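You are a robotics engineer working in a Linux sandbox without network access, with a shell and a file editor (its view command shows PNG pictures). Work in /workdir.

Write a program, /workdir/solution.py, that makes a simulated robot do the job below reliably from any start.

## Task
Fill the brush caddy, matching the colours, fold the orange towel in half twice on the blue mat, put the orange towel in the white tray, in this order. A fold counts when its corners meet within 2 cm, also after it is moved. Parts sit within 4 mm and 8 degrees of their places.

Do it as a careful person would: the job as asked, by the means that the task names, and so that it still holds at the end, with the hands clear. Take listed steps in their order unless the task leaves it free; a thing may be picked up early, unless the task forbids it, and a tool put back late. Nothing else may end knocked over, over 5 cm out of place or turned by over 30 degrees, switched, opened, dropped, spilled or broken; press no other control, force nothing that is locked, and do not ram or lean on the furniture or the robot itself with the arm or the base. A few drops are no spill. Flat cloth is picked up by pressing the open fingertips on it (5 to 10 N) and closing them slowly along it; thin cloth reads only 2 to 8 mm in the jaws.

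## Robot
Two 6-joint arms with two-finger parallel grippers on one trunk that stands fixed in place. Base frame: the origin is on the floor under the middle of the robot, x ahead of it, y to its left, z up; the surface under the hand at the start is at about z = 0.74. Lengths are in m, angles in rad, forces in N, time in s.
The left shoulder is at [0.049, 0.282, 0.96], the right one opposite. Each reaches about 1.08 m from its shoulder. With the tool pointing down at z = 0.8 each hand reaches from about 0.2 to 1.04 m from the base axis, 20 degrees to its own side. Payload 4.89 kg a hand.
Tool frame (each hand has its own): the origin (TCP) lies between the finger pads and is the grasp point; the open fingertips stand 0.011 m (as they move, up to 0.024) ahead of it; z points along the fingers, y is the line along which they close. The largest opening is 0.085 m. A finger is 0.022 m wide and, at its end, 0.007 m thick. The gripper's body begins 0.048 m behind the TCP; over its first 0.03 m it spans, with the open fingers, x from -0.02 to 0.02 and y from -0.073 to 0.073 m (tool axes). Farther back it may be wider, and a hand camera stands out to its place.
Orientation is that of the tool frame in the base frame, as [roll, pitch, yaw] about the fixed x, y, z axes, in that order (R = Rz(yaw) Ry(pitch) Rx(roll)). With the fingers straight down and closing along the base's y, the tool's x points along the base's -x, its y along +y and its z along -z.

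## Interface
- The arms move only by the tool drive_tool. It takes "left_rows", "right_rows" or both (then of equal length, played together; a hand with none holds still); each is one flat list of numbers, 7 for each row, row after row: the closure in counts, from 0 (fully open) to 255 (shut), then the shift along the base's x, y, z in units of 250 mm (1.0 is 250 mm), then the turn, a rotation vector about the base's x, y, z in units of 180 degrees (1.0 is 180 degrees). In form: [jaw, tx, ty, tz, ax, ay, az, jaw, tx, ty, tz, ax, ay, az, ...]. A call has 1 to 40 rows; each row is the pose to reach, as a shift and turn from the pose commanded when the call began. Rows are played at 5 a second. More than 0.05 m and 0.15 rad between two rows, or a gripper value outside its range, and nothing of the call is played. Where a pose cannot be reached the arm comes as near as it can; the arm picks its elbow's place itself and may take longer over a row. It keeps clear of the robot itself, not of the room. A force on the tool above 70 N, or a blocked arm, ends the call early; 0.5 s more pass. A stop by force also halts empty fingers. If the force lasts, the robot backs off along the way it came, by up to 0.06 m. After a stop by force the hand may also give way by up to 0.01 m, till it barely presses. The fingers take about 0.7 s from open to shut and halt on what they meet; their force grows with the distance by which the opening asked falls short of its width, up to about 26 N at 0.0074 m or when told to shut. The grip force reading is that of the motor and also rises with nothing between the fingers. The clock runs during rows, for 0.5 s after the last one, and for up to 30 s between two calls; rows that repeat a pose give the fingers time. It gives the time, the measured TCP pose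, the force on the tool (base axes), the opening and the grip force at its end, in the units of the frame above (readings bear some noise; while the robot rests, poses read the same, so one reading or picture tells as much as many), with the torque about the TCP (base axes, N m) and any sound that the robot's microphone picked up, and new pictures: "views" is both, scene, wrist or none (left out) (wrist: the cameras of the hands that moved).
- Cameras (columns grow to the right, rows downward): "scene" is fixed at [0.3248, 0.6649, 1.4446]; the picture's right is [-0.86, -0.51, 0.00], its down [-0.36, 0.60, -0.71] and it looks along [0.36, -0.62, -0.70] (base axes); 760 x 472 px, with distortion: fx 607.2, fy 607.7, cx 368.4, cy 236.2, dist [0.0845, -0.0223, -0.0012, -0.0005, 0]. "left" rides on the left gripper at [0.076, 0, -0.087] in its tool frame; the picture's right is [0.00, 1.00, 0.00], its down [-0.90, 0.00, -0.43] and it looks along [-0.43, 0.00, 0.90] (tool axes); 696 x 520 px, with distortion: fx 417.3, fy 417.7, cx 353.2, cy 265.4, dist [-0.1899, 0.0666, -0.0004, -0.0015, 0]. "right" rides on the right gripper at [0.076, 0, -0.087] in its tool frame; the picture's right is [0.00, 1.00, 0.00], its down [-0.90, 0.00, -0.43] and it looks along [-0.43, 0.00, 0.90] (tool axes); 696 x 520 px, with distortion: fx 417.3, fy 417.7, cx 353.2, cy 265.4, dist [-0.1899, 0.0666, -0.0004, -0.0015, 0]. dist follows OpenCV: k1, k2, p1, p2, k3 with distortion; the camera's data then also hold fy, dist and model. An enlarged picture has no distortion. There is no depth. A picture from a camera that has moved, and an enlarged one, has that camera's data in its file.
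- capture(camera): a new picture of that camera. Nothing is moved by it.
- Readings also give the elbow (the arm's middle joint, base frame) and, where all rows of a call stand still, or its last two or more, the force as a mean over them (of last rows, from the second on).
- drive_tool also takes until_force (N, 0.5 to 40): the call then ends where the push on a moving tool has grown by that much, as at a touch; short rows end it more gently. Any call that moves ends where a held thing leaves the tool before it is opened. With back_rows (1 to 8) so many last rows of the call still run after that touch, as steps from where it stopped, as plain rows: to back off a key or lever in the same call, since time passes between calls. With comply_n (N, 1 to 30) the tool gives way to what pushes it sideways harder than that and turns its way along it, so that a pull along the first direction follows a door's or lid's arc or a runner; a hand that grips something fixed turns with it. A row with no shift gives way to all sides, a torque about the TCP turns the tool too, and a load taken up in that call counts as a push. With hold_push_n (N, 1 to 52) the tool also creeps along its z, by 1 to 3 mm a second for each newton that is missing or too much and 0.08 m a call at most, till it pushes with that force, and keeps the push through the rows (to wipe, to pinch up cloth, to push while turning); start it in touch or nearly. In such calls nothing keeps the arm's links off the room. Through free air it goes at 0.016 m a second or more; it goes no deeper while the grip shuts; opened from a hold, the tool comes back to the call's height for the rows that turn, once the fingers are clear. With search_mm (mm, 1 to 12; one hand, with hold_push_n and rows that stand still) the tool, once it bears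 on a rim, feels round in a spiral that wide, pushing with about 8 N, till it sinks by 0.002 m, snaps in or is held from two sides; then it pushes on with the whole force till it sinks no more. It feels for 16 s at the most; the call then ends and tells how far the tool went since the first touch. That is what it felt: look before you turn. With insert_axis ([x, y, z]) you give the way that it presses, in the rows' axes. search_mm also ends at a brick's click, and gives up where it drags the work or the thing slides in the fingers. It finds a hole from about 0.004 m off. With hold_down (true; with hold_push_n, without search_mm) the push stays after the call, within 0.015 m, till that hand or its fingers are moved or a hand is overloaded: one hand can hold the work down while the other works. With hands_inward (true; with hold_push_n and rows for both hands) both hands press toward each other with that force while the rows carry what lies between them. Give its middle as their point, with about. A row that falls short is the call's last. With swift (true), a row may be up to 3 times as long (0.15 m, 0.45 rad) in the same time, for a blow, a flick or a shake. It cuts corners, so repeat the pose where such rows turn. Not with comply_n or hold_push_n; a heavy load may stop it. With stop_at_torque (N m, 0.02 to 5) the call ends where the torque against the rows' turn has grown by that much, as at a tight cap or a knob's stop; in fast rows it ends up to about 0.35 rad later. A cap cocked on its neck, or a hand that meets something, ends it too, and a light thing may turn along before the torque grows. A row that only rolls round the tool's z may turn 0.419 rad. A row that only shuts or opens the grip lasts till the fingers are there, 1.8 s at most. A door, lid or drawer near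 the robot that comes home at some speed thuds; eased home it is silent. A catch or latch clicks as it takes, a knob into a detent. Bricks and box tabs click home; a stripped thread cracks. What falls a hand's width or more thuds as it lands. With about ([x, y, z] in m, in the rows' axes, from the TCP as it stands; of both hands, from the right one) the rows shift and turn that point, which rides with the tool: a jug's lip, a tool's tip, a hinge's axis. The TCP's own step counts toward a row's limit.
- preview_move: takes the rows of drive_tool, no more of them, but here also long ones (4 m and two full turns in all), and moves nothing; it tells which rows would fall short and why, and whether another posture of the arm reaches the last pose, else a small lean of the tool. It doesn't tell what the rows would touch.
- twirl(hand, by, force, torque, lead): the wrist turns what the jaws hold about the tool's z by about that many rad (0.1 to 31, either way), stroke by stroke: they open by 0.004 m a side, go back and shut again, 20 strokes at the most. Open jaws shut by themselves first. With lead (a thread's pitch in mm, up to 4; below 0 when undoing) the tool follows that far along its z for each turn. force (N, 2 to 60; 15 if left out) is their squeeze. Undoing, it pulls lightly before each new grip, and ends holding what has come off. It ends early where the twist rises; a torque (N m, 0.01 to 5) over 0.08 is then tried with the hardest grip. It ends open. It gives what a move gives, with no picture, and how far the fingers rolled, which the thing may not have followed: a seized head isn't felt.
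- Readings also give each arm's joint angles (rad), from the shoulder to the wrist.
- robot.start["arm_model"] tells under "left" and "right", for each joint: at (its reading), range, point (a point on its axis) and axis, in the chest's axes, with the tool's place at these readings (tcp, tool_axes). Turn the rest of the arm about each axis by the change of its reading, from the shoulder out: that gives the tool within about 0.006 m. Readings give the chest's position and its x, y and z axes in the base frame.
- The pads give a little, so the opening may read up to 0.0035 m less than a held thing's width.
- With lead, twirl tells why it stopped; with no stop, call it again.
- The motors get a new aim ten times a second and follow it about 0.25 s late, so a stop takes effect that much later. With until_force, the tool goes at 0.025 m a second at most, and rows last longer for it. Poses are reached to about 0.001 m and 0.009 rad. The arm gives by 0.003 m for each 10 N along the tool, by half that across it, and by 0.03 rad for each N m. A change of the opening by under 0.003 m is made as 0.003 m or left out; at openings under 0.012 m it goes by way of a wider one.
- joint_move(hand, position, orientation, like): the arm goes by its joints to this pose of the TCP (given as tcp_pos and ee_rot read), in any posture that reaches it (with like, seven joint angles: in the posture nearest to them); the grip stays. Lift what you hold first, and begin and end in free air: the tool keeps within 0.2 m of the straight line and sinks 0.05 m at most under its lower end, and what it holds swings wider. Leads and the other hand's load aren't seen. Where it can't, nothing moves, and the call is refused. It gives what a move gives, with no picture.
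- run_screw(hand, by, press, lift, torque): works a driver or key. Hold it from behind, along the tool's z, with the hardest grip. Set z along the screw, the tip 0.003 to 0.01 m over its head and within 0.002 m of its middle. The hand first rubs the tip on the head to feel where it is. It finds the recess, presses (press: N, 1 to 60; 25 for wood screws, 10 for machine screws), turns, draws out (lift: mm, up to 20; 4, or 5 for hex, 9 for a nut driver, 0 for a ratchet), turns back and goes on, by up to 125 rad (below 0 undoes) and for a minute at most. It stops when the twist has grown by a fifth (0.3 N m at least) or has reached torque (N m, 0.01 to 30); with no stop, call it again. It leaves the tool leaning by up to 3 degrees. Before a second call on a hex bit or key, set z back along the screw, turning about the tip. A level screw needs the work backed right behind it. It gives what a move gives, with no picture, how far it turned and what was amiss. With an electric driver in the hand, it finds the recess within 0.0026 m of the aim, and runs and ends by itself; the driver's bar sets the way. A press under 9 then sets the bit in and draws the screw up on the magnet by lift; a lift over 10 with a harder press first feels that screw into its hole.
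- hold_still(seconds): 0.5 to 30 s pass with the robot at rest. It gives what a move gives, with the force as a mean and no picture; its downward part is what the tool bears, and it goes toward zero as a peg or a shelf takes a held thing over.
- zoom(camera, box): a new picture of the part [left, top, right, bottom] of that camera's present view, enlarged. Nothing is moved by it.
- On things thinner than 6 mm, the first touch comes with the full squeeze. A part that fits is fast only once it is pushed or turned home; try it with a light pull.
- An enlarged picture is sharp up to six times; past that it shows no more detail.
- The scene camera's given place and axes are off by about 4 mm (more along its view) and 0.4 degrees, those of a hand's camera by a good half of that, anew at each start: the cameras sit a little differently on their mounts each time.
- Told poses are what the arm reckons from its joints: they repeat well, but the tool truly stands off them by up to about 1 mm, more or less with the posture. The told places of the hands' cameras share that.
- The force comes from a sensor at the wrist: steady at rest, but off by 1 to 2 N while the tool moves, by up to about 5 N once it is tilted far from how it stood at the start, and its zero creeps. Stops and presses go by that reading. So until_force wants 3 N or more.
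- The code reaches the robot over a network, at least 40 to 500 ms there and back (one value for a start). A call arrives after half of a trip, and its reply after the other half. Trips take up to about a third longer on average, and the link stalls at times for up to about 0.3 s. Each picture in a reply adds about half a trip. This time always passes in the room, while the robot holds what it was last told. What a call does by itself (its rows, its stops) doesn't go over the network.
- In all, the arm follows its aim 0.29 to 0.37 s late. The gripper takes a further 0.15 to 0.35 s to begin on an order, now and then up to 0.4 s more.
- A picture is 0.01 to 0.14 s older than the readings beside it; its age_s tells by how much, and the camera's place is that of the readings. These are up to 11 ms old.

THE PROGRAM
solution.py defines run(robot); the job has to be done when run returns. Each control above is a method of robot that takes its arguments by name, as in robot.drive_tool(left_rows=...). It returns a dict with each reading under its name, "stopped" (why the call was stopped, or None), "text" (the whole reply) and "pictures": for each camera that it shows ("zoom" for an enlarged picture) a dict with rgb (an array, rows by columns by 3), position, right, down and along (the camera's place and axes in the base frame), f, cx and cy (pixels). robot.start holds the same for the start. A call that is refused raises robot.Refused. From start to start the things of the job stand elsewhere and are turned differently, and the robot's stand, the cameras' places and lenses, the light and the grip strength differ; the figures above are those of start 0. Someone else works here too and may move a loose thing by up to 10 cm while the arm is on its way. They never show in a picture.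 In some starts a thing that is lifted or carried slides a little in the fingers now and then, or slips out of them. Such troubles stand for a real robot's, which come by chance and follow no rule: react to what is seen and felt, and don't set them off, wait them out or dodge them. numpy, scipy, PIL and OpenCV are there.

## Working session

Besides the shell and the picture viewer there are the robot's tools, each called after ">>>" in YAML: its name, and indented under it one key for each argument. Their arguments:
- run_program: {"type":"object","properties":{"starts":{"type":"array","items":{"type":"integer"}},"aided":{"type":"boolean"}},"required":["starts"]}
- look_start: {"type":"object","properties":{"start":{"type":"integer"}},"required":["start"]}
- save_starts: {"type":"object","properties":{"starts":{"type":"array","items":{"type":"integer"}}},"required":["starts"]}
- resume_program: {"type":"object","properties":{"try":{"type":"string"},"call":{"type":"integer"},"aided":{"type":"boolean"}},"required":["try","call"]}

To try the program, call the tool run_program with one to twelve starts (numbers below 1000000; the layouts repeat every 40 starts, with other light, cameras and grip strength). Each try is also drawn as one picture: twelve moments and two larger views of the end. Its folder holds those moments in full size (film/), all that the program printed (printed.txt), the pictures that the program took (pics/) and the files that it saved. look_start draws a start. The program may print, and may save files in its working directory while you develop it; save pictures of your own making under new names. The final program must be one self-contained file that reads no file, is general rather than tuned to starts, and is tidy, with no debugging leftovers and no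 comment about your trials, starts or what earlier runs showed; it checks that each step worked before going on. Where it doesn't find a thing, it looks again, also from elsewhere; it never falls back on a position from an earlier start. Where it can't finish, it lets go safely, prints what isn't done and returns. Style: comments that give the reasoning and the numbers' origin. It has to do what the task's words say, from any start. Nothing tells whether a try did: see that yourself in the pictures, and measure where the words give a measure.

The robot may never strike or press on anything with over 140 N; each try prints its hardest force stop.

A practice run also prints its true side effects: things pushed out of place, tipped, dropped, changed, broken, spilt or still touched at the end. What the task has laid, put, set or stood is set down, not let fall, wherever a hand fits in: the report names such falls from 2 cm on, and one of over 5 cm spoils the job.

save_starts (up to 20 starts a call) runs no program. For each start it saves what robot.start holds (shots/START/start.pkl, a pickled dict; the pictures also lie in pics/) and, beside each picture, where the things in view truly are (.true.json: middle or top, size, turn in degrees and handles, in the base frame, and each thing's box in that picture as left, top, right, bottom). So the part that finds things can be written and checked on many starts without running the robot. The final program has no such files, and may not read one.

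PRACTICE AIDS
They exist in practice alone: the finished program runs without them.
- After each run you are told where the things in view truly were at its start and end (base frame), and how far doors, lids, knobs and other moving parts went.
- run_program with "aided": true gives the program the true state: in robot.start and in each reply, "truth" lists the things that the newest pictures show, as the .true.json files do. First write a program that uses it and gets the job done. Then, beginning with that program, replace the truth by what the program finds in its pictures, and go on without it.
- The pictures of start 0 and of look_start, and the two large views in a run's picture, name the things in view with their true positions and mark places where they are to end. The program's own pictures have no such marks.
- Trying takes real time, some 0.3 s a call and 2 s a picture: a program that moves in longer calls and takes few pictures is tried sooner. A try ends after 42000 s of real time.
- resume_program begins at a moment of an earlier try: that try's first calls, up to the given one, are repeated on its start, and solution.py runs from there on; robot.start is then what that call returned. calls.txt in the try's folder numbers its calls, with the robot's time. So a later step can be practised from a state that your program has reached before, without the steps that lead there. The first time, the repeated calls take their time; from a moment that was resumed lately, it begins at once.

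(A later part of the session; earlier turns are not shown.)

```bash
cd /workdir && sed -n 1,420p src/f_towel.py
```

```text
# ---------------------------------------------------------------- folding the towel

SHUT_TIP = tip_ahead(0)
HELD = 0.027    # a pinched corner is held this far inside both its edges
LEAN = 0.3
CREASE = 0.1565
HALF = SIDE / 2 - HELD      # so the hands hold an edge straight at twice this apart


def other(hand):
    return HANDS[hand == "left"]


class Pinch:
    """A pleat that is gathered from the towel's rim at `xy` along `inward`.

    The outer finger stands on the mat, so that the lowest ply is taken too, and the tool leans
    so that the inner one bears as well.
    """

    # By the number of plies: opening, lean, push, and the least that the jaws read with all held.
    WAYS = {1: (0.05, 0.05, 7, 0.0015), 2: (0.05, 0.1, 9, 0.004), 4: (0.07, 0.2, 10, 0.009)}

    def __init__(self, xy, inward, yaw, plies=1):
        self.inward = inward
        self.opening, lean, self.push, self.least = self.WAYS[plies]
        tips = at_height(xy + inward * (self.opening / 2 - 0.005), TABLE + min(plies * PLY / 2, 0.008))
        self.pose = Pose(tips, yaw, lean * inward, tip_ahead(self.opening))

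    @staticmethod
    def at_corner(hand, corner):
        """Along the diagonal, or nearer the longer leg if little of the other one lies free."""
        # The inner pad comes down 45 mm from the corner and reaches 12 mm to each side.
        angle = np.arcsin(np.clip((min(corner.lengths) - 0.012) / 0.045, 0.14, np.sqrt(0.5)))
        long = int(np.argmax(corner.lengths))
        inward = unit(np.cos(angle) * corner.legs[long] + np.sin(angle) * corner.legs[1 - long])
        side = SIGN[hand] * np.pi / 2
        pinch = Pinch(corner.xy, inward, wrap(bearing(inward) + side, side / 2))
        # The turn after which the edge that is held points to the other hand.
        pinch.turn = wrap(-side - bearing(corner.legs[hand == "left"]))
        return pinch


class TowelJob:
    """Spreads the towel, folds it twice and lays it in the tray."""

    def __init__(self, rig, mat, caddy):
        self.rig, self.mat, self.caddy = rig, mat, caddy
        self.middle, self.tray = mat, None
        self.folds, self.taken = 0, []
        # The towel is spread from the mat's near side on, as far as the arms can fold up. Its
        # middle line keeps from the tray on the right as far as the caddy on the left allows.
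        self.near = max(mat[0] - 0.17, 0.35)
        for self.line in mat[1] - np.arange(0.005, 0.046, 0.005):
            edge = np.array([self.near, self.line + SIDE / 2]) + np.outer(np.arange(34), [0.01, 0])
            if caddy.gap(edge).min() > 0.025 and caddy.gap(edge[0]) > 0.1:
                break

    def run(self):
        for _ in range(24):
            try:
                if self.step():
                    return
            except Failed as trouble:
                print(f"{trouble}; looking again")
                self.let_go()
        raise Failed("the towel is not " + ("in the tray" if self.folds == 2 else "folded twice"))

    def step(self):
        """See how the towel lies and do what comes next. Gives whether it is done."""
        if self.tray is None:
            self.look_for_tray()
        outline = self.survey()
        sheet = Sheet(outline)
        if self.folds and not self.is_neat(sheet):
            print("The folds are not neat; opening the towel again")
            self.folds = 0
            self.hang_out(outline)
        elif self.folds == 2:
            self.look_for_tray()
            if self.tray.gap(outline.xy).max() < 0.002:
                return True
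            self.carry(outline, sheet)
        elif self.folds == 1:
            self.fold_across(outline, sheet)
        elif corners := self.flat_corners(outline, sheet):
            if self.make_room(outline, {hand: Pinch.at_corner(hand, corners[hand]) for hand in HANDS}):
                self.fold_over(corners)
        else:
            self.open_out(outline)
        return False

    def is_neat(self, sheet):
        """Is the towel a rectangle of the size that its folds should give?"""
        depth, width = [(SIDE, SIDE), (SIDE / 2, SIDE), (SIDE / 2, SIDE / 2)][self.folds]
        return (-0.02 < sheet.depth - depth < 0.03 and -0.02 < sheet.width - width < 0.03
                and sheet.fill > 0.88)

    def flat_corners(self, outline, sheet):
        """The near corners, if the towel lies open and no pleat would get into a pinch there."""
        found = {(far, hand): corner for corner in outline.corners() for far in (0, 1) for hand in HANDS
                 if distance(corner.xy, sheet.place(far * sheet.depth,
                                                    (hand == "right") * sheet.width)) < 0.03}
        near = {hand: found.get((0, hand)) for hand in HANDS}
        if not (self.is_neat(sheet) and all(near.values())):
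            return None
        # A pleat takes up 3 cm or more. A far corner may be hidden by the caddy.
        sides = [distance(one.xy, two.xy) for one, two in itertools.combinations(found.values(), 2)]
        legs = [min(corner.lengths) for corner in near.values()]
        return near if min(sides) > SIDE - 0.022 and min(legs) > 0.034 else None

    # ------------------------------------------------------------ looking

    def facing(self, hand, xy, far, yaw=0.0):
        """The pose that shows this place from `far`, from as straight above as the arm can."""
        # The middle of what the fingers leave free of the picture is 0.27 rad off the tool's z.
        beside, ahead = 0.076 - far * np.sin(0.27), far * np.cos(0.27) - 0.087
        return self.rig.reaching(hand, at_height(xy + beside * heading(yaw), TABLE), yaw,
                                 -0.27 * heading(yaw), ahead)

    def outline(self, hand, centre):
        view = self.rig.view(hand)
        view.hide(self.caddy.hull(), 2)     # its wood is nearly the towel's colour
        return Outline(view, centre, TABLE + 2 ** self.folds * PLY - 0.001)

    def look(self, hand, xy, far, yaw=0.0):
        self.rig.look(hand, self.facing(hand, xy, far, yaw), opening=OPEN)
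        return self.outline(hand, xy)

    def park(self, hand):
        """Where a hand waits, out of the other one's way and picture."""
        y = max(self.line + 0.33, 0.05) if hand == "left" else self.line - 0.26
        return self.rig.reaching(hand, [self.near, y, 1.05], 0.0, (0, 0.15 * SIGN[hand]))

    def survey(self):
        """The whole outline of the towel."""
        self.rig.go("left", self.park("left"), opening=OPEN, roughly=True)
        far = (0.45, 0.36, 0.3)[self.folds]
        for _ in range(4):
            try:
                outline = self.look("right", self.middle, far)
            except Failed:
                # It is looked for at the mat's middle, and from there once round.
                lost = distance(self.middle, self.mat) > 0.01
                self.middle = self.mat + (0 if lost else 0.2 * heading(self.rig.reading["time_s"]))
                self.folds = 0
                raise
            moved, self.middle = distance(outline.middle, self.middle), outline.middle
            if not outline.seen.all():
                far = min(far + 0.05, 0.5)
            elif far > 0.4 and np.ptp(outline.xy, axis=0).max() < 0.3 and not self.folds:
                far = 0.38      # a heap is small, and its hems show better from nearer by
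            elif moved < 0.04:
                break
        return outline

    def look_for_tray(self):
        """Find the tray, which stands right of the mat; first in the picture at hand."""
        near = self.mat + [0, -0.33] if self.tray is None else self.tray.xy
        for off in ([None] if self.tray else []) + [(0, 0.03), (-0.08, 0.08), (0.08, 0)]:
            if off:
                self.rig.go("left", self.park("left"), opening=OPEN, roughly=True)
                self.rig.look("right", self.facing("right", near + off, 0.42), opening=OPEN)
            tray, fit = find_tray(self.rig.view("right"), near, 0.16)
            if fit > 0.4:       # a true fit gives 0.6 to 0.9, a false one about 0.1
                self.tray = tray
                return
        raise Failed("the tray is not in sight")

    # ------------------------------------------------------------ handling cloth

    def clearance(self, pose, opening):
        """The hand's least gap to the caddy and to the tray's rim."""
        points = pose.pos + hand_points(opening) @ pose.rot.T
        to_rim = abs(self.tray.gap(points[points[:, 2] < TRAY_RIM + 0.005, :2]))
        return min(self.caddy.clearance(points), to_rim.min(initial=0.1))

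    def room(self, hand, pinch, shift=(0, 0)):
        """The least of the hand's clearance and of what the arm has to spare at this pinch."""
        pose = pinch.pose.shifted(at_height(shift, 0))
        return min(self.clearance(pose, pinch.opening), self.rig.spare_fold(hand, pose),
                   self.rig.spare_reach(hand, pose.shifted(0.03 * UP)),
                   pose.point(-WRIST)[1] - self.rig.right_limit + 0.02)

    def holding(self, hand):
        """Shut on nothing the jaws read 0; a pleat of one ply reads 3 mm or more."""
        return not self.rig.asked[hand] and self.rig.opening(hand) > 0.0015

    def check_holding(self, *hands):
        for hand in hands:
            if not self.holding(hand):
                raise Failed(f"the towel is not in the {hand} hand")

    def tips(self, hand):
        return self.rig.pose(hand).point(SHUT_TIP)

    def held_at(self, hand, xy, z, yaw, lean=(0.0, 0.0)):
        """The pose with the shut fingertips at this place."""
        return self.rig.reaching(hand, at_height(xy, z), yaw, lean, SHUT_TIP)

    def pinch(self, pinches):
        """Press the open fingertips on the cloth, shut them slowly and lift a little."""
        rig, way = self.rig, next(iter(pinches.values()))

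        def each(leg):
            return {hand: leg(hand, pinch) for hand, pinch in pinches.items()}

        rig.move(each(lambda hand, pinch: [(self.above(hand, pinch.pose, 0.09), way.opening),
                                           (pinch.pose.shifted(0.025 * UP), None)]), rest=1)
        rig.move(each(lambda hand, pinch: [(pinch.pose.shifted(0.002 * UP), None)]),
                 speed=0.02, until_force=6)
        rig.move(each(lambda hand, pinch: [(None, None)]), least=3, hold_push_n=way.push)
        # Sliding inward while they shut, the fingers take the cloth well up between the pads.
        rig.move(each(lambda hand, pinch: [
            (rig.pose(hand).shifted(at_height(0.012 * pinch.inward, 0)), 0.0)]),
            least=round(way.opening / 0.007), rest=2, hold_push_n=way.push)
        rig.move(each(lambda hand, pinch: [(rig.pose(hand).shifted(0.02 * UP), None)]), speed=0.1)
        if min(map(rig.opening, pinches)) < way.least:
            raise Failed("the fingers didn't get all plies of the towel")

    def above(self, hand, pose, by):
        """The same fingertips' place this much higher, leaning more if the reach needs it."""
        return self.rig.reaching(hand, pose.point(SHUT_TIP) + by * UP, pose.yaw, pose.lean, SHUT_TIP)

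    def rise(self, *hands):
        """Straight up, to above everything on the table."""
        poses = {hand: self.rig.pose(hand) for hand in hands}
        self.rig.move({hand: [(self.above(hand, pose, max(0.9 - pose.pos[2], 0)), None)]
                       for hand, pose in poses.items()}, roughly=True)

    def both(self, ahead, z, half, yaws):
        """A leg for each hand: fingertips `ahead` of the near side, `half` to either side."""
        return {hand: self.held_at(hand, [self.near + ahead, self.line + SIGN[hand] * half], z,
                                   yaws[hand]) for hand in HANDS}

    def together(self, *legs, **options):
        self.rig.move({hand: [(leg[hand], None) for leg in legs] for hand in HANDS}, **options)
        self.check_holding(*HANDS)

    def smooth_out(self, inward, plies=1):
        """Open while stroking outward just over the cloth, so that the pleat comes undone."""
        paths, opening = {}, Pinch.WAYS[1][0]

        def stroke(hand, out, rise=0.003):
            tips = at_height(self.tips(hand)[:2] - out * inward[hand], TABLE + plies * PLY + rise)
            return self.rig.reaching(hand, tips, self.rig.pose(hand).yaw, ahead=tip_ahead(opening))

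        for hand in inward:
            for out in np.arange(0.07, 0, -0.01):
                if self.clearance(stroke(hand, out), opening) > 0.008:
                    break
            paths[hand] = [(pose, opening) for pose in (
                stroke(hand, min(out, opening / 2)), stroke(hand, out), stroke(hand, out, 0.05))]
        self.rig.move(paths, speed=0.06, roughly=True)
        self.rise(*inward)

    def press_on(self, xy, opening, force):
        """Set the right hand's open fingertips on the towel here. Gives their height."""
        def tips(z):
            return self.rig.reaching("right", at_height(xy, z), 0.0, ahead=tip_ahead(opening))

        self.rig.go("right", tips(TABLE + 0.13), tips(TABLE + 0.07), opening=opening, rest=1)
        self.rig.go("right", tips(TABLE + 0.002), speed=0.015, until_force=force)
        return self.rig.pose("right").point(tip_ahead(opening))[2]

    def make_room(self, outline, pinches):
        """Gives whether the hands have room for these pinches. If not, slides the towel so that
        they will: pressed in its middle it moves as a whole, as the mat is smooth."""
        def room(shift):
            return min(self.room(hand, pinch, shift) for hand, pinch in pinches.items())

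        def free(shift):
            rim = outline.xy[::10] + shift
            return min(self.caddy.gap(rim).min(), self.tray.gap(rim).min(),
                       MAT_HALF + 0.03 - np.abs(rim - self.mat).max())

        if room((0, 0)) > 0.008:
            return True
        shifts = Grid(self.mat - outline.middle, 0.135, 0.015).xy.reshape(-1, 2)
        shift = max(shifts, key=lambda shift: min(room(shift), 0.025) + 2 * min(free(shift), 0.01)
                    - 0.02 * np.linalg.norm(shift))
        if room(shift) < 0.01 or self.tray.gap(outline.middle) < 0.02:
            self.hang_out(outline)
            return False
        z = self.press_on(outline.middle, 0.07, 3)
        self.rig.go("right", self.rig.reaching("right", at_height(outline.middle + shift, z), 0.0,
                                               ahead=tip_ahead(0.07)), speed=0.05, rest=1)
        self.rise("right")
        self.middle = outline.middle + shift
        return False

    def let_go(self):
        """After a mishap: set down what is still held, and free both hands."""
        rig = self.rig
        holding = [hand for hand in HANDS if self.holding(hand)]
        for hand in HANDS:
            if hand not in holding:
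                rig.go(hand, opening=max(rig.opening(hand), 0.04), roughly=True)
                self.rise(hand)
                rig.go(hand, self.park(hand), roughly=True)
        if not holding:
            return
        tips = {hand: self.tips(hand) for hand in holding}
        height = max(tip[2] for tip in tips.values())
        # Cloth that hangs is drawn from far to near as it comes down, so that it lands spread.
        if height > TABLE + 0.14 and not self.folds:
            middle = np.mean(list(tips.values()), 0)
            ways = [(0.25, min(height, 1.1)), (0.04, TABLE + 0.014)]
            self.middle = np.array([self.near + 0.15, self.line])
            paths = {hand: [[self.near + ahead, self.line + tips[hand][1] - middle[1], z]
                            for ahead, z in ways] for hand in holding}
        else:
            paths = {hand: [at_height(tips[hand], TABLE + 0.014 + self.folds * PLY)] for hand in holding}
        rig.move({hand: [(self.held_at(hand, tip, tip[2], rig.pose(hand).yaw), None) for tip in path]
                  for hand, path in paths.items()}, speed=0.1, roughly=True)
        rig.move({hand: [(None, 0.045)] for hand in holding}, rest=1, roughly=True)
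        self.rise(*holding)

    # ------------------------------------------------------------ spreading

    def pairs(self, corners):
        """Corners for the left and the right hand that may be neighbours, the likeliest first."""
        ranked = []
        for pair in itertools.permutations(corners, 2):
            apart, true = distance(pair[0].xy, pair[1].xy), pair[0].score * pair[1].score
            turn = max(abs(Pinch.at_corner(*each).turn) for each in zip(HANDS, pair))
            first, last = corners.index(pair[0]), corners.index(pair[1])
            between = (corners + corners)[first + 1:last + len(corners) * (last < first)]
            # One of them has to lie well open, to be still free when the other has been lifted.
            if ((0.1 if true > 0.2 else 0.2) < apart < SIDE + 0.02 and turn < 1.9
                    and max(min(corner.lengths) for corner in pair) > 0.033):
                free = sum(min(*corner.lengths, 0.05) for corner in pair)
                again = sum(distance([corner.xy for corner in pair], old).max() < 0.03
                            for old in self.taken)
                ranked.append((true + 0.3 * (pair[0].score + pair[1].score) + 15 * free - 0.2 * turn
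                               - sum(corner.score for corner in between) - 0.7 * again, pair))
        return [pair for _, pair in sorted(ranked, key=lambda trial: -trial[0])]

    def aside(self, hand, corners, pinches):
        """Where the corner that is taken first waits, so that the other hand has room."""
        stays, pinch = corners[other(hand)].xy, pinches[other(hand)].pose
        between = corners[hand].xy - stays
        apart = np.clip(np.linalg.norm(between) - 0.03, 0.22, 0.25)
        for toward in (0.0, 0.5, 1.0, 2.0):     # along the edge if it can, else more to its side
            xy = stays + apart * unit(unit(between) + [0, toward * SIGN[hand]])
            pose = self.held_at(hand, xy, TABLE + 0.09, pinches[hand].pose.yaw)
            look = self.facing(other(hand), stays, 0.25, pinch.yaw)
            if self.clearance(pose, 0.02) > 0.015 and self.rig.can({
                    hand: [(pinches[hand].pose, None)] + [(pose, None)] * 3,
                    other(hand): [(self.park(other(hand)), None)] * 2 + [(look, None), (pinch, None)]}):
                return pose
        return None

    def open_out(self, outline):
        """Spread the towel by two corners; or else hang it out by one, to bare its neighbours."""
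        corners = outline.corners()
        for pair in self.pairs(corners)[:1]:
            held = dict(zip(HANDS, pair))
            pinches = {hand: Pinch.at_corner(hand, held[hand]) for hand in HANDS}
            if not self.make_room(outline, pinches):
                return
            self.taken.append([corner.xy for corner in pair])
            # The more covered corner is taken first, as lifting the other one might bury it.
            first = min(HANDS, key=lambda hand: min(*held[hand].lengths, 0.04))
            if aside := self.aside(first, held, pinches):
                self.spread(held, first, aside)
                return
        true = [corner for corner in corners if corner.score > 0.4]
        corner = max(true, key=lambda corner: min(*corner.lengths, 0.05), default=None)
        if not corner:
            self.hang_out(outline)
        elif self.make_room(outline, {"right": Pinch.at_corner("right", corner)}):
            self.hang_out(outline, corner)

    def hang_out(self, outline, corner=None):
        """Lift the towel by a corner, or by a pleat of its top ply, and draw it out on the mat."""
        rig, hand = self.rig, "right"
        if corner:
            self.pinch({hand: self.aim(hand, corner)})
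        else:
            z = self.press_on(outline.middle, 0.05, 3)
            rig.go(hand, self.held_at(hand, outline.middle, z, 0.0), opening=0.0, least=7, rest=2)
        self.check_holding(hand)
        # The diagonal runs to the near left, so that an edge may come to face the robot.
        end, axis = np.array([self.near + 0.01, self.line + 0.09]), heading(-0.5)
        yaw = bearing(axis) - np.pi / 2 if corner else 0.0
        yaw = wrap(yaw, rig.pose(hand).yaw) if abs(wrap(yaw, rig.pose(hand).yaw)) < 2.3 else yaw
        rig.go(hand, self.above(hand, rig.pose(hand), 0.2), *(
            self.held_at(hand, end + along * axis, TABLE + z, yaw) for along, z in ((0.2, 0.46), (0.36, 0.45))),
            speed=0.15, rest=3)
        self.check_holding(hand)
        rig.go(hand, *(self.held_at(hand, end + along * axis, TABLE + z, yaw)
                       for along, z in ((0.36, 0.39), (0.05, 0.05), (0, 0.012))), speed=0.12)
        self.smooth_out({hand: axis})
        self.middle = end + 0.17 * axis

    def aim(self, hand, corner, within=0.025):
        """Look at the corner again from close by, just before it is taken."""
        yaw = Pinch.at_corner(hand, corner).pose.yaw
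        for _ in range(2):
            seen = corner_near(self.look(hand, corner.xy, 0.25, yaw), corner.xy, within)
            moved, corner, within = distance(seen.xy, corner.xy), seen, 0.025
            if moved < 0.03:
                break
        pinch = Pinch.at_corner(hand, corner)
        if self.room(hand, pinch) < 0.003:
            raise Failed(f"the {hand} hand has no room at its corner")
        return pinch

    def spread(self, corners, first, aside):
        """Let the towel hang from two corners and draw it flat onto the mat."""
        rig, second = self.rig, other(first)
        rig.go(second, self.park(second), roughly=True)
        pinches = {first: self.aim(first, corners[first])}
        self.pinch(pinches)
        rig.go(first, aside, speed=0.1)
        self.check_holding(first)
        pinches[second] = self.aim(second, corners[second], within=0.07)
```

```bash
cd /workdir && sed -n 421,900p src/f_towel.py; cat src/g_run.py
```

```text
        self.pinch({second: pinches[second]})
        yaws = {hand: pinch.pose.yaw + pinch.turn for hand, pinch in pinches.items()}
        half = min(distance(*map(self.tips, HANDS)) / 2, 0.12)
        self.together(self.both(0.12, 0.95, half, yaws), self.both(0.15, 1.1, half, yaws),
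                      speed=0.15, rest=2)
        self.together(self.both(0.15, 1.1, SIDE / 2 - 0.008, yaws), speed=0.015, until_force=3)
        half = distance(*map(self.tips, HANDS)) / 2 - 0.003
        self.together(self.both(0.27, 1.1, half, yaws), speed=0.15, rest=3)
        self.together(*(self.both(ahead, z, half, yaws) for ahead, z in (
            (0.27, 1.045), (0.05, 0.785), (0.0, TABLE + 0.01))), speed=0.12)
        self.smooth_out({hand: turned(pinch.inward, pinch.turn) for hand, pinch in pinches.items()})
        self.middle = np.array([self.near + 0.13, self.line])

    # ------------------------------------------------------------ folding

    def fold_over(self, corners):
        """Hang the towel from its near corners, lay it down away from the robot, and bring
        those corners back onto the lower ones."""
        self.rig.move({hand: [(self.facing(hand, corners[hand].xy, 0.25, SIGN[hand] * np.pi / 4), OPEN)]
                       for hand in HANDS}, rest=1, roughly=True, views="wrist")
        self.pinch({hand: Pinch.at_corner(hand, corner_near(
            self.outline(hand, corners[hand].xy), corners[hand].xy, 0.02)) for hand in HANDS})

        def leg(ahead, z, degrees):
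            return self.both(ahead, z, HALF, {hand: SIGN[hand] * np.radians(degrees) for hand in HANDS})

        for _ in range(3):
            self.together(leg(0.05, 0.925, 70), leg(-0.04, 1.045, 100), speed=0.15, rest=2)
            self.together(leg(0.06, 1.01, 100), leg(0.13, 0.965, 100), leg(0.18, 0.885, 45),
                          leg(0.1, 0.835, 45), speed=0.12, rest=1, views="wrist")
            lower = self.lower_corners()
            if lower:
                break
        else:
            self.together(leg(0.05, 0.925, 70), leg(0.15, 1.1, 45), speed=0.15)
            raise Failed("the towel's lower edge doesn't come to lie flat")

        def over(lower, ahead, z, half=HALF):
            # The second fold leaves the inner ply 18 mm longer than the outer one. Laid half of
            # that to the right, it ends half of that off at either end.
            right = unit(lower[1] - lower[0])
            middle = (lower[0] + lower[1]) / 2 + ahead * left_of(right) + 0.008 * right
            return {hand: self.held_at(hand, middle - SIGN[hand] * half * turned(right, -0.025), TABLE + z,
                                       bearing(left_of(right)) + SIGN[hand] * np.pi / 4)
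                    for hand in HANDS}

        # Now that the lower edge is known, a little over half of the towel is laid down again, so
        # that the upper half comes back taut and finds the crease by itself.
        self.together(over(lower, 0.12, 0.125), over(lower, 0.175, 0.11), over(lower, 0.12, 0.11),
                      over(lower, 0.07, 0.085), speed=0.1, rest=1, views="wrist")
        lower = self.lower_corners() or lower
        self.together(over(lower, 0.042, 0.045), over(lower, HELD + 0.003, 0.016, HALF - 0.006), speed=0.08)
        right = unit(lower[1] - lower[0])
        away = left_of(right)
        self.smooth_out({hand: unit(away + SIGN[hand] * right) for hand in HANDS}, plies=2)
        self.folds, self.middle = 1, (lower[0] + lower[1]) / 2 + SIDE / 4 * away

    def lower_corners(self):
        """The two corners that lie on the mat under the hands, if both lie flat."""
        lower = []
        for hand in HANDS:
            expected = np.array([self.near + 0.03, self.line + SIGN[hand] * SIDE / 2])
            near = [corner for corner in self.outline(hand, expected).corners()
                    if distance(corner.xy, expected) < 0.07 and corner.score > 0.3]
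            if not near:
                return None
            lower.append(min(near, key=lambda corner: distance(corner.xy, expected)).xy)
        return lower if abs(distance(*lower) - SIDE) < 0.015 else None

    def fold_across(self, outline, sheet):
        """Take the strip's left end in an arc onto its right end."""
        rig, hand = self.rig, "right"
        right, away, yaw = sheet.right, sheet.away, bearing(sheet.away)

        def on_end(outline, side):
            """The place on this end's rim that lies 6 cm from the open side, near the corners."""
            inside = sheet.centre + side * 0.09 * right
            inside = inside + (0.06 - outline.extent(inside, -away)) * away
            return inside + outline.extent(inside, side * right) * side * right

        def over(xy, along, z, back=0.0):
            return self.held_at(hand, xy + along * right, TABLE + z, yaw, -back * right)

        start = on_end(outline, -1)
        pinch = Pinch(start, right, yaw, plies=2)
        if not self.make_room(outline, {hand: pinch}):
            return
        self.pinch({hand: pinch})
        rig.go(hand, over(start, 0.04, 0.045), over(start, 0.08, 0.1), over(start, 0.15, 0.125),
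               speed=0.12, rest=1, views="wrist")
        self.check_holding(hand)
        # The lying half slides a little as the other one is lifted, so its end is measured now.
        end = on_end(self.outline(hand, sheet.centre), 1) + 0.001 * away
        along = -0.06
        rig.go(hand, over(end, along - 0.045, 0.09, 0.3), over(end, along, 0.04, LEAN), speed=0.12)
        # How much cloth the pinch has taken differs, so the hand stops short and then draws the
        # crease to its place. That rolls half as far as the hand goes.
        for _ in range(4):
            self.check_holding(hand)
            short = 2 * (self.lower_half(end - 0.035 * away, right) - CREASE)
            if short < 0.002 or along > -0.02:
                break
            along += min(short + 0.001, 0.025)
            rig.go(hand, over(end, along, 0.04, LEAN), speed=0.04, rest=1)
        rig.go("left", self.park("left"), roughly=True)
        # The cloth that is gathered in the jaws falls outward as the hand draws off.
        rig.go(hand, opening=0.04, rest=1)
        rig.go(hand, over(end, along + 0.03, 0.042, LEAN), over(end, along + 0.03, 0.09, LEAN), speed=0.08)
        self.folds, self.middle = 2, sheet.centre + SIDE / 4 * right
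        self.stroke(end - 0.035 * away, right)

    def stroke(self, end, way):
        """Brush over the packet to this end, so that no corner stays curled back."""
        def over(along, z):
            return self.held_at("right", end + along * way, TABLE + z, bearing(left_of(way)))

        self.rig.go("right", over(-0.1, 0.09), opening=0.001)
        self.rig.go("right", over(-0.1, 0.032), over(-0.08, 0.028), over(-0.005, 0.028), over(-0.005, 0.06), speed=0.06)
        self.rise("right")

    def lower_half(self, end, right):
        """How far it is from the strip's end near this place to the crease, seen by the left hand."""
        outline = self.look("left", end - 0.12 * right, 0.28)
        inside = end - 0.1 * right
        crease, end = (outline.raised(inside + way * outline.extent(inside, way), TABLE + z)
                       for way, z in ((-right, 0.016), (right, 0.01)))
        return (end - crease) @ right

    def carry(self, outline, sheet):
        """Let the packet hang from its open corner, where the pinch keeps all four corners
        together, and lay it into the tray with its closed corner first."""
        rig, hand = self.rig, "right"
        inward = unit(sheet.away - sheet.right)
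        pinch = Pinch(sheet.place(0.003, sheet.width - 0.003), inward, bearing(inward) - np.pi / 2, 4)
        if not self.make_room(outline, {hand: pinch}):
            return
        self.pinch({hand: pinch})
        held = self.tips(hand)[:2]
        hangs = sheet.place(sheet.depth, 0) - held
        free = np.linalg.norm(hangs) - 0.015
        # A quarter turn takes the held corner to the tray's left, so the arm keeps off the wall.
        turn = wrap(self.tray.yaw - bearing(sheet.away)) - np.pi / 2
        goal = self.tray.xy + turned(held - sheet.centre + 0.008 * pinch.inward, turn)

        def over(xy, along, z, turn):
            return self.held_at(hand, xy + along * turned(unit(hangs), turn), TABLE + z,
                                pinch.pose.yaw + turn, 0.3 * turned(pinch.inward, turn))

        rig.go(hand, over(held, 0.015, 0.07, 0), over(held, 0.07, free + 0.07, 0), speed=0.1)
        rig.go(hand, over(goal, 0.95 * free, free + 0.07, turn), speed=0.12, rest=2)
        self.check_holding(hand)
        # It is drawn a little as it lands, since slack in a ply would shift that ply's corner.
        rig.go(hand, *(over(goal, along * free, height * free + 0.004, turn)
                       for along, height in ((0.95, 1), (0.47, 0.7), (0.1, 0.35), (0, 0.1))), speed=0.08)
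        self.middle = self.tray.xy
        rig.go(hand, over(goal, -0.005, 0.036, turn), opening=0.04, least=3, rest=1)
        rig.go(hand, over(goal, -0.015, 0.076, turn), speed=0.08)
        self.rise(hand)


# ---------------------------------------------------------------- the whole job

def look_for_mat(rig):
    """The mat's middle. Everything else is looked for from there."""
    mat, _ = find_mat([rig.view(hand) for hand in HANDS], np.array([0.62, -0.2]), 0.35)
    for off in ((-0.12, -0.22), (-0.15, -0.1), (-0.05, -0.2), (-0.2, -0.2)):
        view = rig.look("right", rig.reaching("right", at_height(mat + off, 1.1), 0.0, (-0.1, -0.1)),
                        opening=OPEN)
        before = mat
        mat, score = find_mat([view], mat, 0.15)
        if score > 0.3 and distance(mat, before) < 0.1:
            return mat
    raise Failed("the blue mat is not in sight")


def run(robot):
    rig = Rig(robot)
    to_do = ["fill the caddy", "fold the towel twice and put it in the tray"]
    try:
        mat = look_for_mat(rig)
        # A shelf hangs over the table 25 cm beyond the mat's middle and a wall stands 50 cm to
        # its right. The wrist and forearm reach up to 9 and 15 cm beyond the wrist's middle.
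        rig.far_limit, rig.right_limit = mat[0] + 0.16, mat[1] - 0.3
        filling = CaddyJob(rig, mat)
        filling.run()
        del to_do[0]
        TowelJob(rig, mat, filling.caddy).run()
    except Failed as trouble:
        print(f"Gave up: {trouble}. Not done: {'; '.join(to_do)}.")
    else:
        print("Done: the caddy is filled and the folded towel lies in the tray.")
```

```bash
cd /workdir && cat src/c_caddyvision.py
```

```text
# ---------------------------------------------------------------- seeing the caddy and its parts

# The caddy, measured in pictures from above: a wooden block with two rows of three holes.
# Each hole has a coloured ring 6 mm wide. Listed: place along and across, and radius.
CADDY_HALF = np.array([0.085, 0.0575])
CADDY_TOP = TABLE + 0.036
HOLES = np.array([(-0.056, -0.028, 0.0132), (0.0, -0.028, 0.0132), (0.056, -0.028, 0.0132),
                  (-0.056, 0.028, 0.0183), (0.0, 0.028, 0.0132), (0.056, 0.028, 0.0183)])
RING = 0.006
FILLED_TOP = TABLE + 0.108      # the cap of a bottle that stands in it


class Caddy:
    """Where the caddy stands, and which hole has which colour."""

    def __init__(self, xy, yaw, colours=None):
        self.xy, self.yaw, self.colours = np.array(xy), float(yaw), colours

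    def place(self, local):
        along = heading(self.yaw)
        local = np.asarray(local)
        return self.xy + local[..., :1] * along + local[..., 1:2] * left_of(along)

    def hole(self, colour):
        return self.place(HOLES[self.colours.index(colour), :2])

    def gap(self, xy):
        """How far outside the block these places lie (below 0: inside)."""
        along = heading(self.yaw)
        local = np.stack([(xy - self.xy) @ along, (xy - self.xy) @ left_of(along)], -1)
        over = np.abs(local) - CADDY_HALF
        return np.linalg.norm(np.maximum(over, 0), axis=-1) + np.minimum(over.max(-1), 0)

    def clearance(self, points):
        """The least level gap between these points and the block with all its holes filled."""
        low, high = (points[points[:, 2] < top + 0.005, :2] for top in (CADDY_TOP, FILLED_TOP))
        to_parts = distance(high[:, None], self.place(HOLES[:, :2])) - HOLES[:, 2]
        return min(self.gap(low).min(initial=0.1), to_parts.min(initial=0.1))

    def hull(self, top=FILLED_TOP):
        corners = self.place(CADDY_HALF * np.array([(1, 1), (1, -1), (-1, 1), (-1, -1)]))
        return at_height(corners[:, None], [TABLE, top]).reshape(-1, 3)

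    def circles(self, widen):
        """Points and outward normals of a circle round each hole, `widen` off its edge."""
        out = heading(np.linspace(0, 2 * np.pi, 36, endpoint=False))
        xy = self.place(HOLES[:, :2])[:, None] + (HOLES[:, 2, None, None] + widen) * out
        return at_height(xy, CADDY_TOP), at_height(np.broadcast_to(out, xy.shape), 0)

    def outline(self):
        """Points and normals of all edges of the top."""
        points, normals = np.concatenate([self.circles(0), self.circles(RING)], 1).reshape(2, -1, 3)
        sides = heading(np.arange(4) * np.pi / 2)[:, None]
        border = (sides + np.linspace(-0.95, 0.95, 30)[:, None] * left_of(sides)) * CADDY_HALF
        out = np.repeat(self.place(sides) - self.xy, 30, 1)
        return (np.concatenate([points, at_height(self.place(border), CADDY_TOP).reshape(-1, 3)]),
                np.concatenate([normals, at_height(out, 0).reshape(-1, 3)]))


def caddy_template(yaw, step):
    """What the top should show, turned by `yaw`: weights for wood and for coloured rings."""
    xy = Grid(np.zeros(2), 0.11, step).xy
    local = np.stack([xy @ heading(yaw), xy @ left_of(heading(yaw))], -1)
    off_hole = np.min([distance(local, hole) - hole[2] for hole in HOLES], 0)
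    off_block = (np.abs(local) - CADDY_HALF).max(-1)
    rings = (off_hole > 0) & (off_hole < RING)
    face = (off_hole > RING) & (off_block < 0)
    round_it = (off_block > 0) & (off_block < 0.008)
    return face - 1.0 * rings - 0.5 * round_it, rings - 0.5 * face


def fit_caddy(view, caddy):
    """Set the edges of rings and block on the picture's edges. Gives the caddy and how well
    the part of it that shows fits, from 0 to 1; a true fit gives 0.5 to 0.6."""
    def score(place):
        return view.edge(*Caddy(place[:2], place[2]).outline()).sum()

    place, total = climb(score, [*caddy.xy, caddy.yaw], [0.001, 0.001, 0.015], 4)
    caddy = Caddy(place[:2], place[2], caddy.colours)
    fit = total / max(view.sample(view.free, caddy.outline()[0]).sum(), 60)
    if caddy.colours:
        # The holes repeat, so a caddy moved by just one hole would fit but for its colours.
        rings = [(view.sample(view.colour(colour) * view.free, ring), view.sample(view.free, ring))
                 for colour, ring in zip(caddy.colours, caddy.circles(RING / 2)[0])
                 if colour != "black"]
        right, shown = np.sum(rings, (0, 2))
        fit *= ramp((right + 3) / (shown + 3), 0.3, 0.6)
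    return caddy, fit


def find_caddy(view, near, reach):
    """The caddy within `reach` of `near` and how well it fits, from 0 to 1."""
    grid = Grid(near, reach + 0.11, 0.002)
    top = at_height(grid.xy, CADDY_TOP)
    paints = np.max([view.colour(part.colour) for part in PARTS if part.colour != "black"], 0)
    wood = view.sample(view.colour("wood") * ramp(view.sat, 0.68, 0.56) * view.free, top)
    paint = view.sample(paints * view.free, top)
    trials = []
    for yaw in np.radians(np.arange(0, 360, 4)):
        for_wood, for_paint = caddy_template(yaw, grid.step)
        xy, score = grid.best(grid.match(wood, for_wood) + grid.match(paint, for_paint))
        trials.append((score, *xy, yaw))
    score, x, y, yaw = max(trials)
    # The block looks nearly the same turned half round; only the rings' sizes tell.
    both = [fit_caddy(view, Caddy((x, y), yaw + turn)) for turn in (0, np.pi)]
    return max(both, key=lambda found: found[1])[0], score


def read_ring_colours(view, caddy):
    """The colour of each hole, or None if some ring doesn't show its colour."""
    rings = caddy.circles(RING / 2)[0]
    match = np.zeros((len(HOLES), len(PARTS)))
    for k, part in enumerate(PARTS):
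        # The black ring shines grey under a lamp, so it is told by having no colour.
        has = ramp(view.sat, 0.4, 0.25) if part.colour == "black" else view.colour(part.colour)
        fits = np.abs(HOLES[:, 2] - part.radius) < 0.003
        match[:, k] = view.sample(has * view.free, rings).mean(1) * fits
    holes, parts = optimize.linear_sum_assignment(-match)
    return [PARTS[k].colour for k in parts] if match[holes, parts].min() > 0.25 else None


class Part:
    """A brush or bottle: a coloured cylinder, with bristles or a cap from `body` up to `height`."""

    def __init__(self, colour, kind):
        self.colour, self.name = colour, f"{colour} {kind}"
        # Measured in side views. A bottle's lowest 10 mm are clear, so its colour begins higher.
        # It is gripped high on the body, so that the fingers stay over its neighbours in the caddy.
        sizes = {"brush": (0.012, 0.0, 0.07, 0.088, 0.055),
                 "bottle": (0.0173, 0.01, 0.072, 0.1, 0.06)}
        self.radius, self.clear, self.body, self.height, self.grip = sizes[kind]

    def hull(self, foot, axis=UP):
        """Points round both ends."""
        across = unit(np.cross(axis, [0.6, 0.7, 0.4]))
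        turn = heading(np.linspace(0, 2 * np.pi, 12, endpoint=False))
        rim = (self.radius + 0.001) * turn @ [across, np.cross(axis, across)]
        return np.concatenate([foot + rim, foot + self.height * axis + rim])


PARTS = [Part(colour, "brush") for colour in ("red", "green", "yellow", "black")]
PARTS += [Part(colour, "bottle") for colour in ("teal", "purple")]
TOP_RADIUS = 0.0112     # of the bristles and of the cap alike


def sight_lines(view, foot, axis):
    """Directions square to a cylinder's axis: away from the camera and sideways; and the slant."""
    ray = unit(foot + 0.035 * axis - view.origin)
    across = ray - axis * np.sum(ray * axis, -1, keepdims=True)
    return unit(across), np.cross(axis, unit(across)), np.linalg.norm(across, axis=-1)


def part_score(view, has, part, foot, axis=UP, lowest=0.0):
    """How well the part's colour fits the picture with its foot at these places, and how much
    of it shows there. What is nearer its foot than `lowest` is hidden."""
    away, side, slant = sight_lines(view, foot, axis)
    r = part.radius
    along = np.linspace(max(part.clear, lowest) + 0.006, part.body - 0.006, 4)

    def ribs(offsets, along=along):
        return np.stack([foot + offset + t * axis for offset in offsets for t in along], -2)

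    body = ribs([r * (np.sin(a) * side - np.cos(a) * away) for a in (-0.8, 0, 0.8)])
    free = view.sample(view.free, body)
    score = (view.sample(has, body) * free).sum(-1) / np.maximum(free.sum(-1), 1)
    not_there = [(0.8, ribs([(r + 0.005) * side, -(r + 0.005) * side]))]
    if not lowest:
        not_there.append((0.3, ribs([-(r + 0.002) * away], [-0.004, -0.01])))
    if part.colour != "black":      # bristles may be black
        not_there.append((0.3, ribs([0 * away], [part.height])))
    for weight, points in not_there:
        score -= weight * view.sample(has, points).mean(-1)
    # Seen along its axis, a part shows next to nothing of its side.
    return score, free.mean(-1) * ramp(slant, 0.03, 0.25)


def joint_score(views, maps, part, foot, axis=UP, lowest=0.0):
    """The part's score over several pictures, each counting as far as it shows the part."""
    scores, shown = np.swapaxes([part_score(view, has, part, foot, axis, lowest)
                                 for view, has in zip(views, maps)], 0, 1)
    return (scores * shown).sum(0) / (shown.sum(0) + 0.2)


def colour_maps(views, part):
    return [view.colour(part.colour) * view.free for view in views]


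def find_part(views, part, grid, caddy, axes=(UP,)):
    """The most likely foot of the part on the table, its axis (one of `axes`), and the score."""
    maps, trials = colour_maps(views, part), []
    for axis in axes:
        height = TABLE + part.radius * (1 - axis[2])
        feet = at_height(grid.xy - part.body / 2 * axis[:2], height)    # the grid is of middles
        score = joint_score(views, maps, part, feet, axis)
        xy, score = grid.best(score * (caddy.gap(grid.xy) > part.radius - 0.004))
        trials.append((at_height(xy - part.body / 2 * axis[:2], height), axis, score))
    return max(trials, key=lambda trial: trial[2])


LEVEL_AXES = at_height(heading(np.arange(16) * np.pi / 8), 0)


def outline_score(view, has, part, foot, axis=UP):
    """How well the part's two side lines lie on edges of the picture, with its colour inside."""
    out = sight_lines(view, foot, axis)[1] * np.array([1, -1])[:, None, None]
    along = np.linspace(part.clear + 0.004, part.body - 0.008, 14)[:, None]
    points = foot + along * axis + part.radius * out
    return (view.edge(points, out) * (0.3 + view.sample(has, points - 0.003 * out))).mean()


def fit_standing(views, part, foot):
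    """The exact foot of a standing part; each picture fixes it across its line of sight."""
    maps = [view.colour(part.colour) for view in views]

    def score(xy):
        return np.mean([outline_score(view, has, part, at_height(xy, TABLE))
                        for view, has in zip(views, maps)])

    trials = Grid(foot, 0.005, 0.001).xy.reshape(-1, 2)
    return at_height(climb(score, max(trials, key=score), [0.0005, 0.0005], 2)[0], TABLE)


def fit_lying(views, part, foot, axis):
    """The exact foot and axis of a lying part. Its top is the end that shows bristles or a cap."""
    maps = colour_maps(views, part)
    middle = foot + part.body / 2 * axis

    def laid(place):
        axis = at_height(heading(place[2]), 0)
        return at_height(place[:2], foot[2]) - part.body / 2 * axis, axis

    def score(place):
        lines = [outline_score(view, has, part, *laid(place)) for view, has in zip(views, maps)]
        return joint_score(views, maps, part, *laid(place)) + np.mean(lines)

    def busy_top(foot, axis):
        across = np.cross(UP, axis)
        points = (foot + np.linspace(part.body + 0.005, part.height - 0.003, 8)[:, None, None] * axis
                  + np.linspace(-TOP_RADIUS - 0.001, TOP_RADIUS + 0.001, 40)[:, None] * across)
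        return np.mean([view.edge(points, across).mean() for view in views])

    both = [laid(climb(score, [*middle[:2], bearing(axis) + turn], [0.004, 0.004, 0.1])[0])
            for turn in (0, np.pi)]
    return max(both, key=lambda found: busy_top(*found))


MAT_HALF = 0.21     # the mat is square and lies square to the robot


def find_mat(views, near, reach):
    """The mat's middle: where blue and the towel's orange fill its square. And the score."""
    grid = Grid(near, reach + MAT_HALF + 0.04, 0.005)
    table = at_height(grid.xy, TABLE)
    seen = sum(view.sample((2 * np.maximum(view.colour("blue"), view.colour("orange")) - 1)
                           * view.free, table) for view in views)
    inside = np.abs(Grid(np.zeros(2), MAT_HALF + 0.04, grid.step).xy).max(-1) <= MAT_HALF
    return grid.best(grid.match(np.clip(seen, -1, 1), 2.0 * inside - 1))
```

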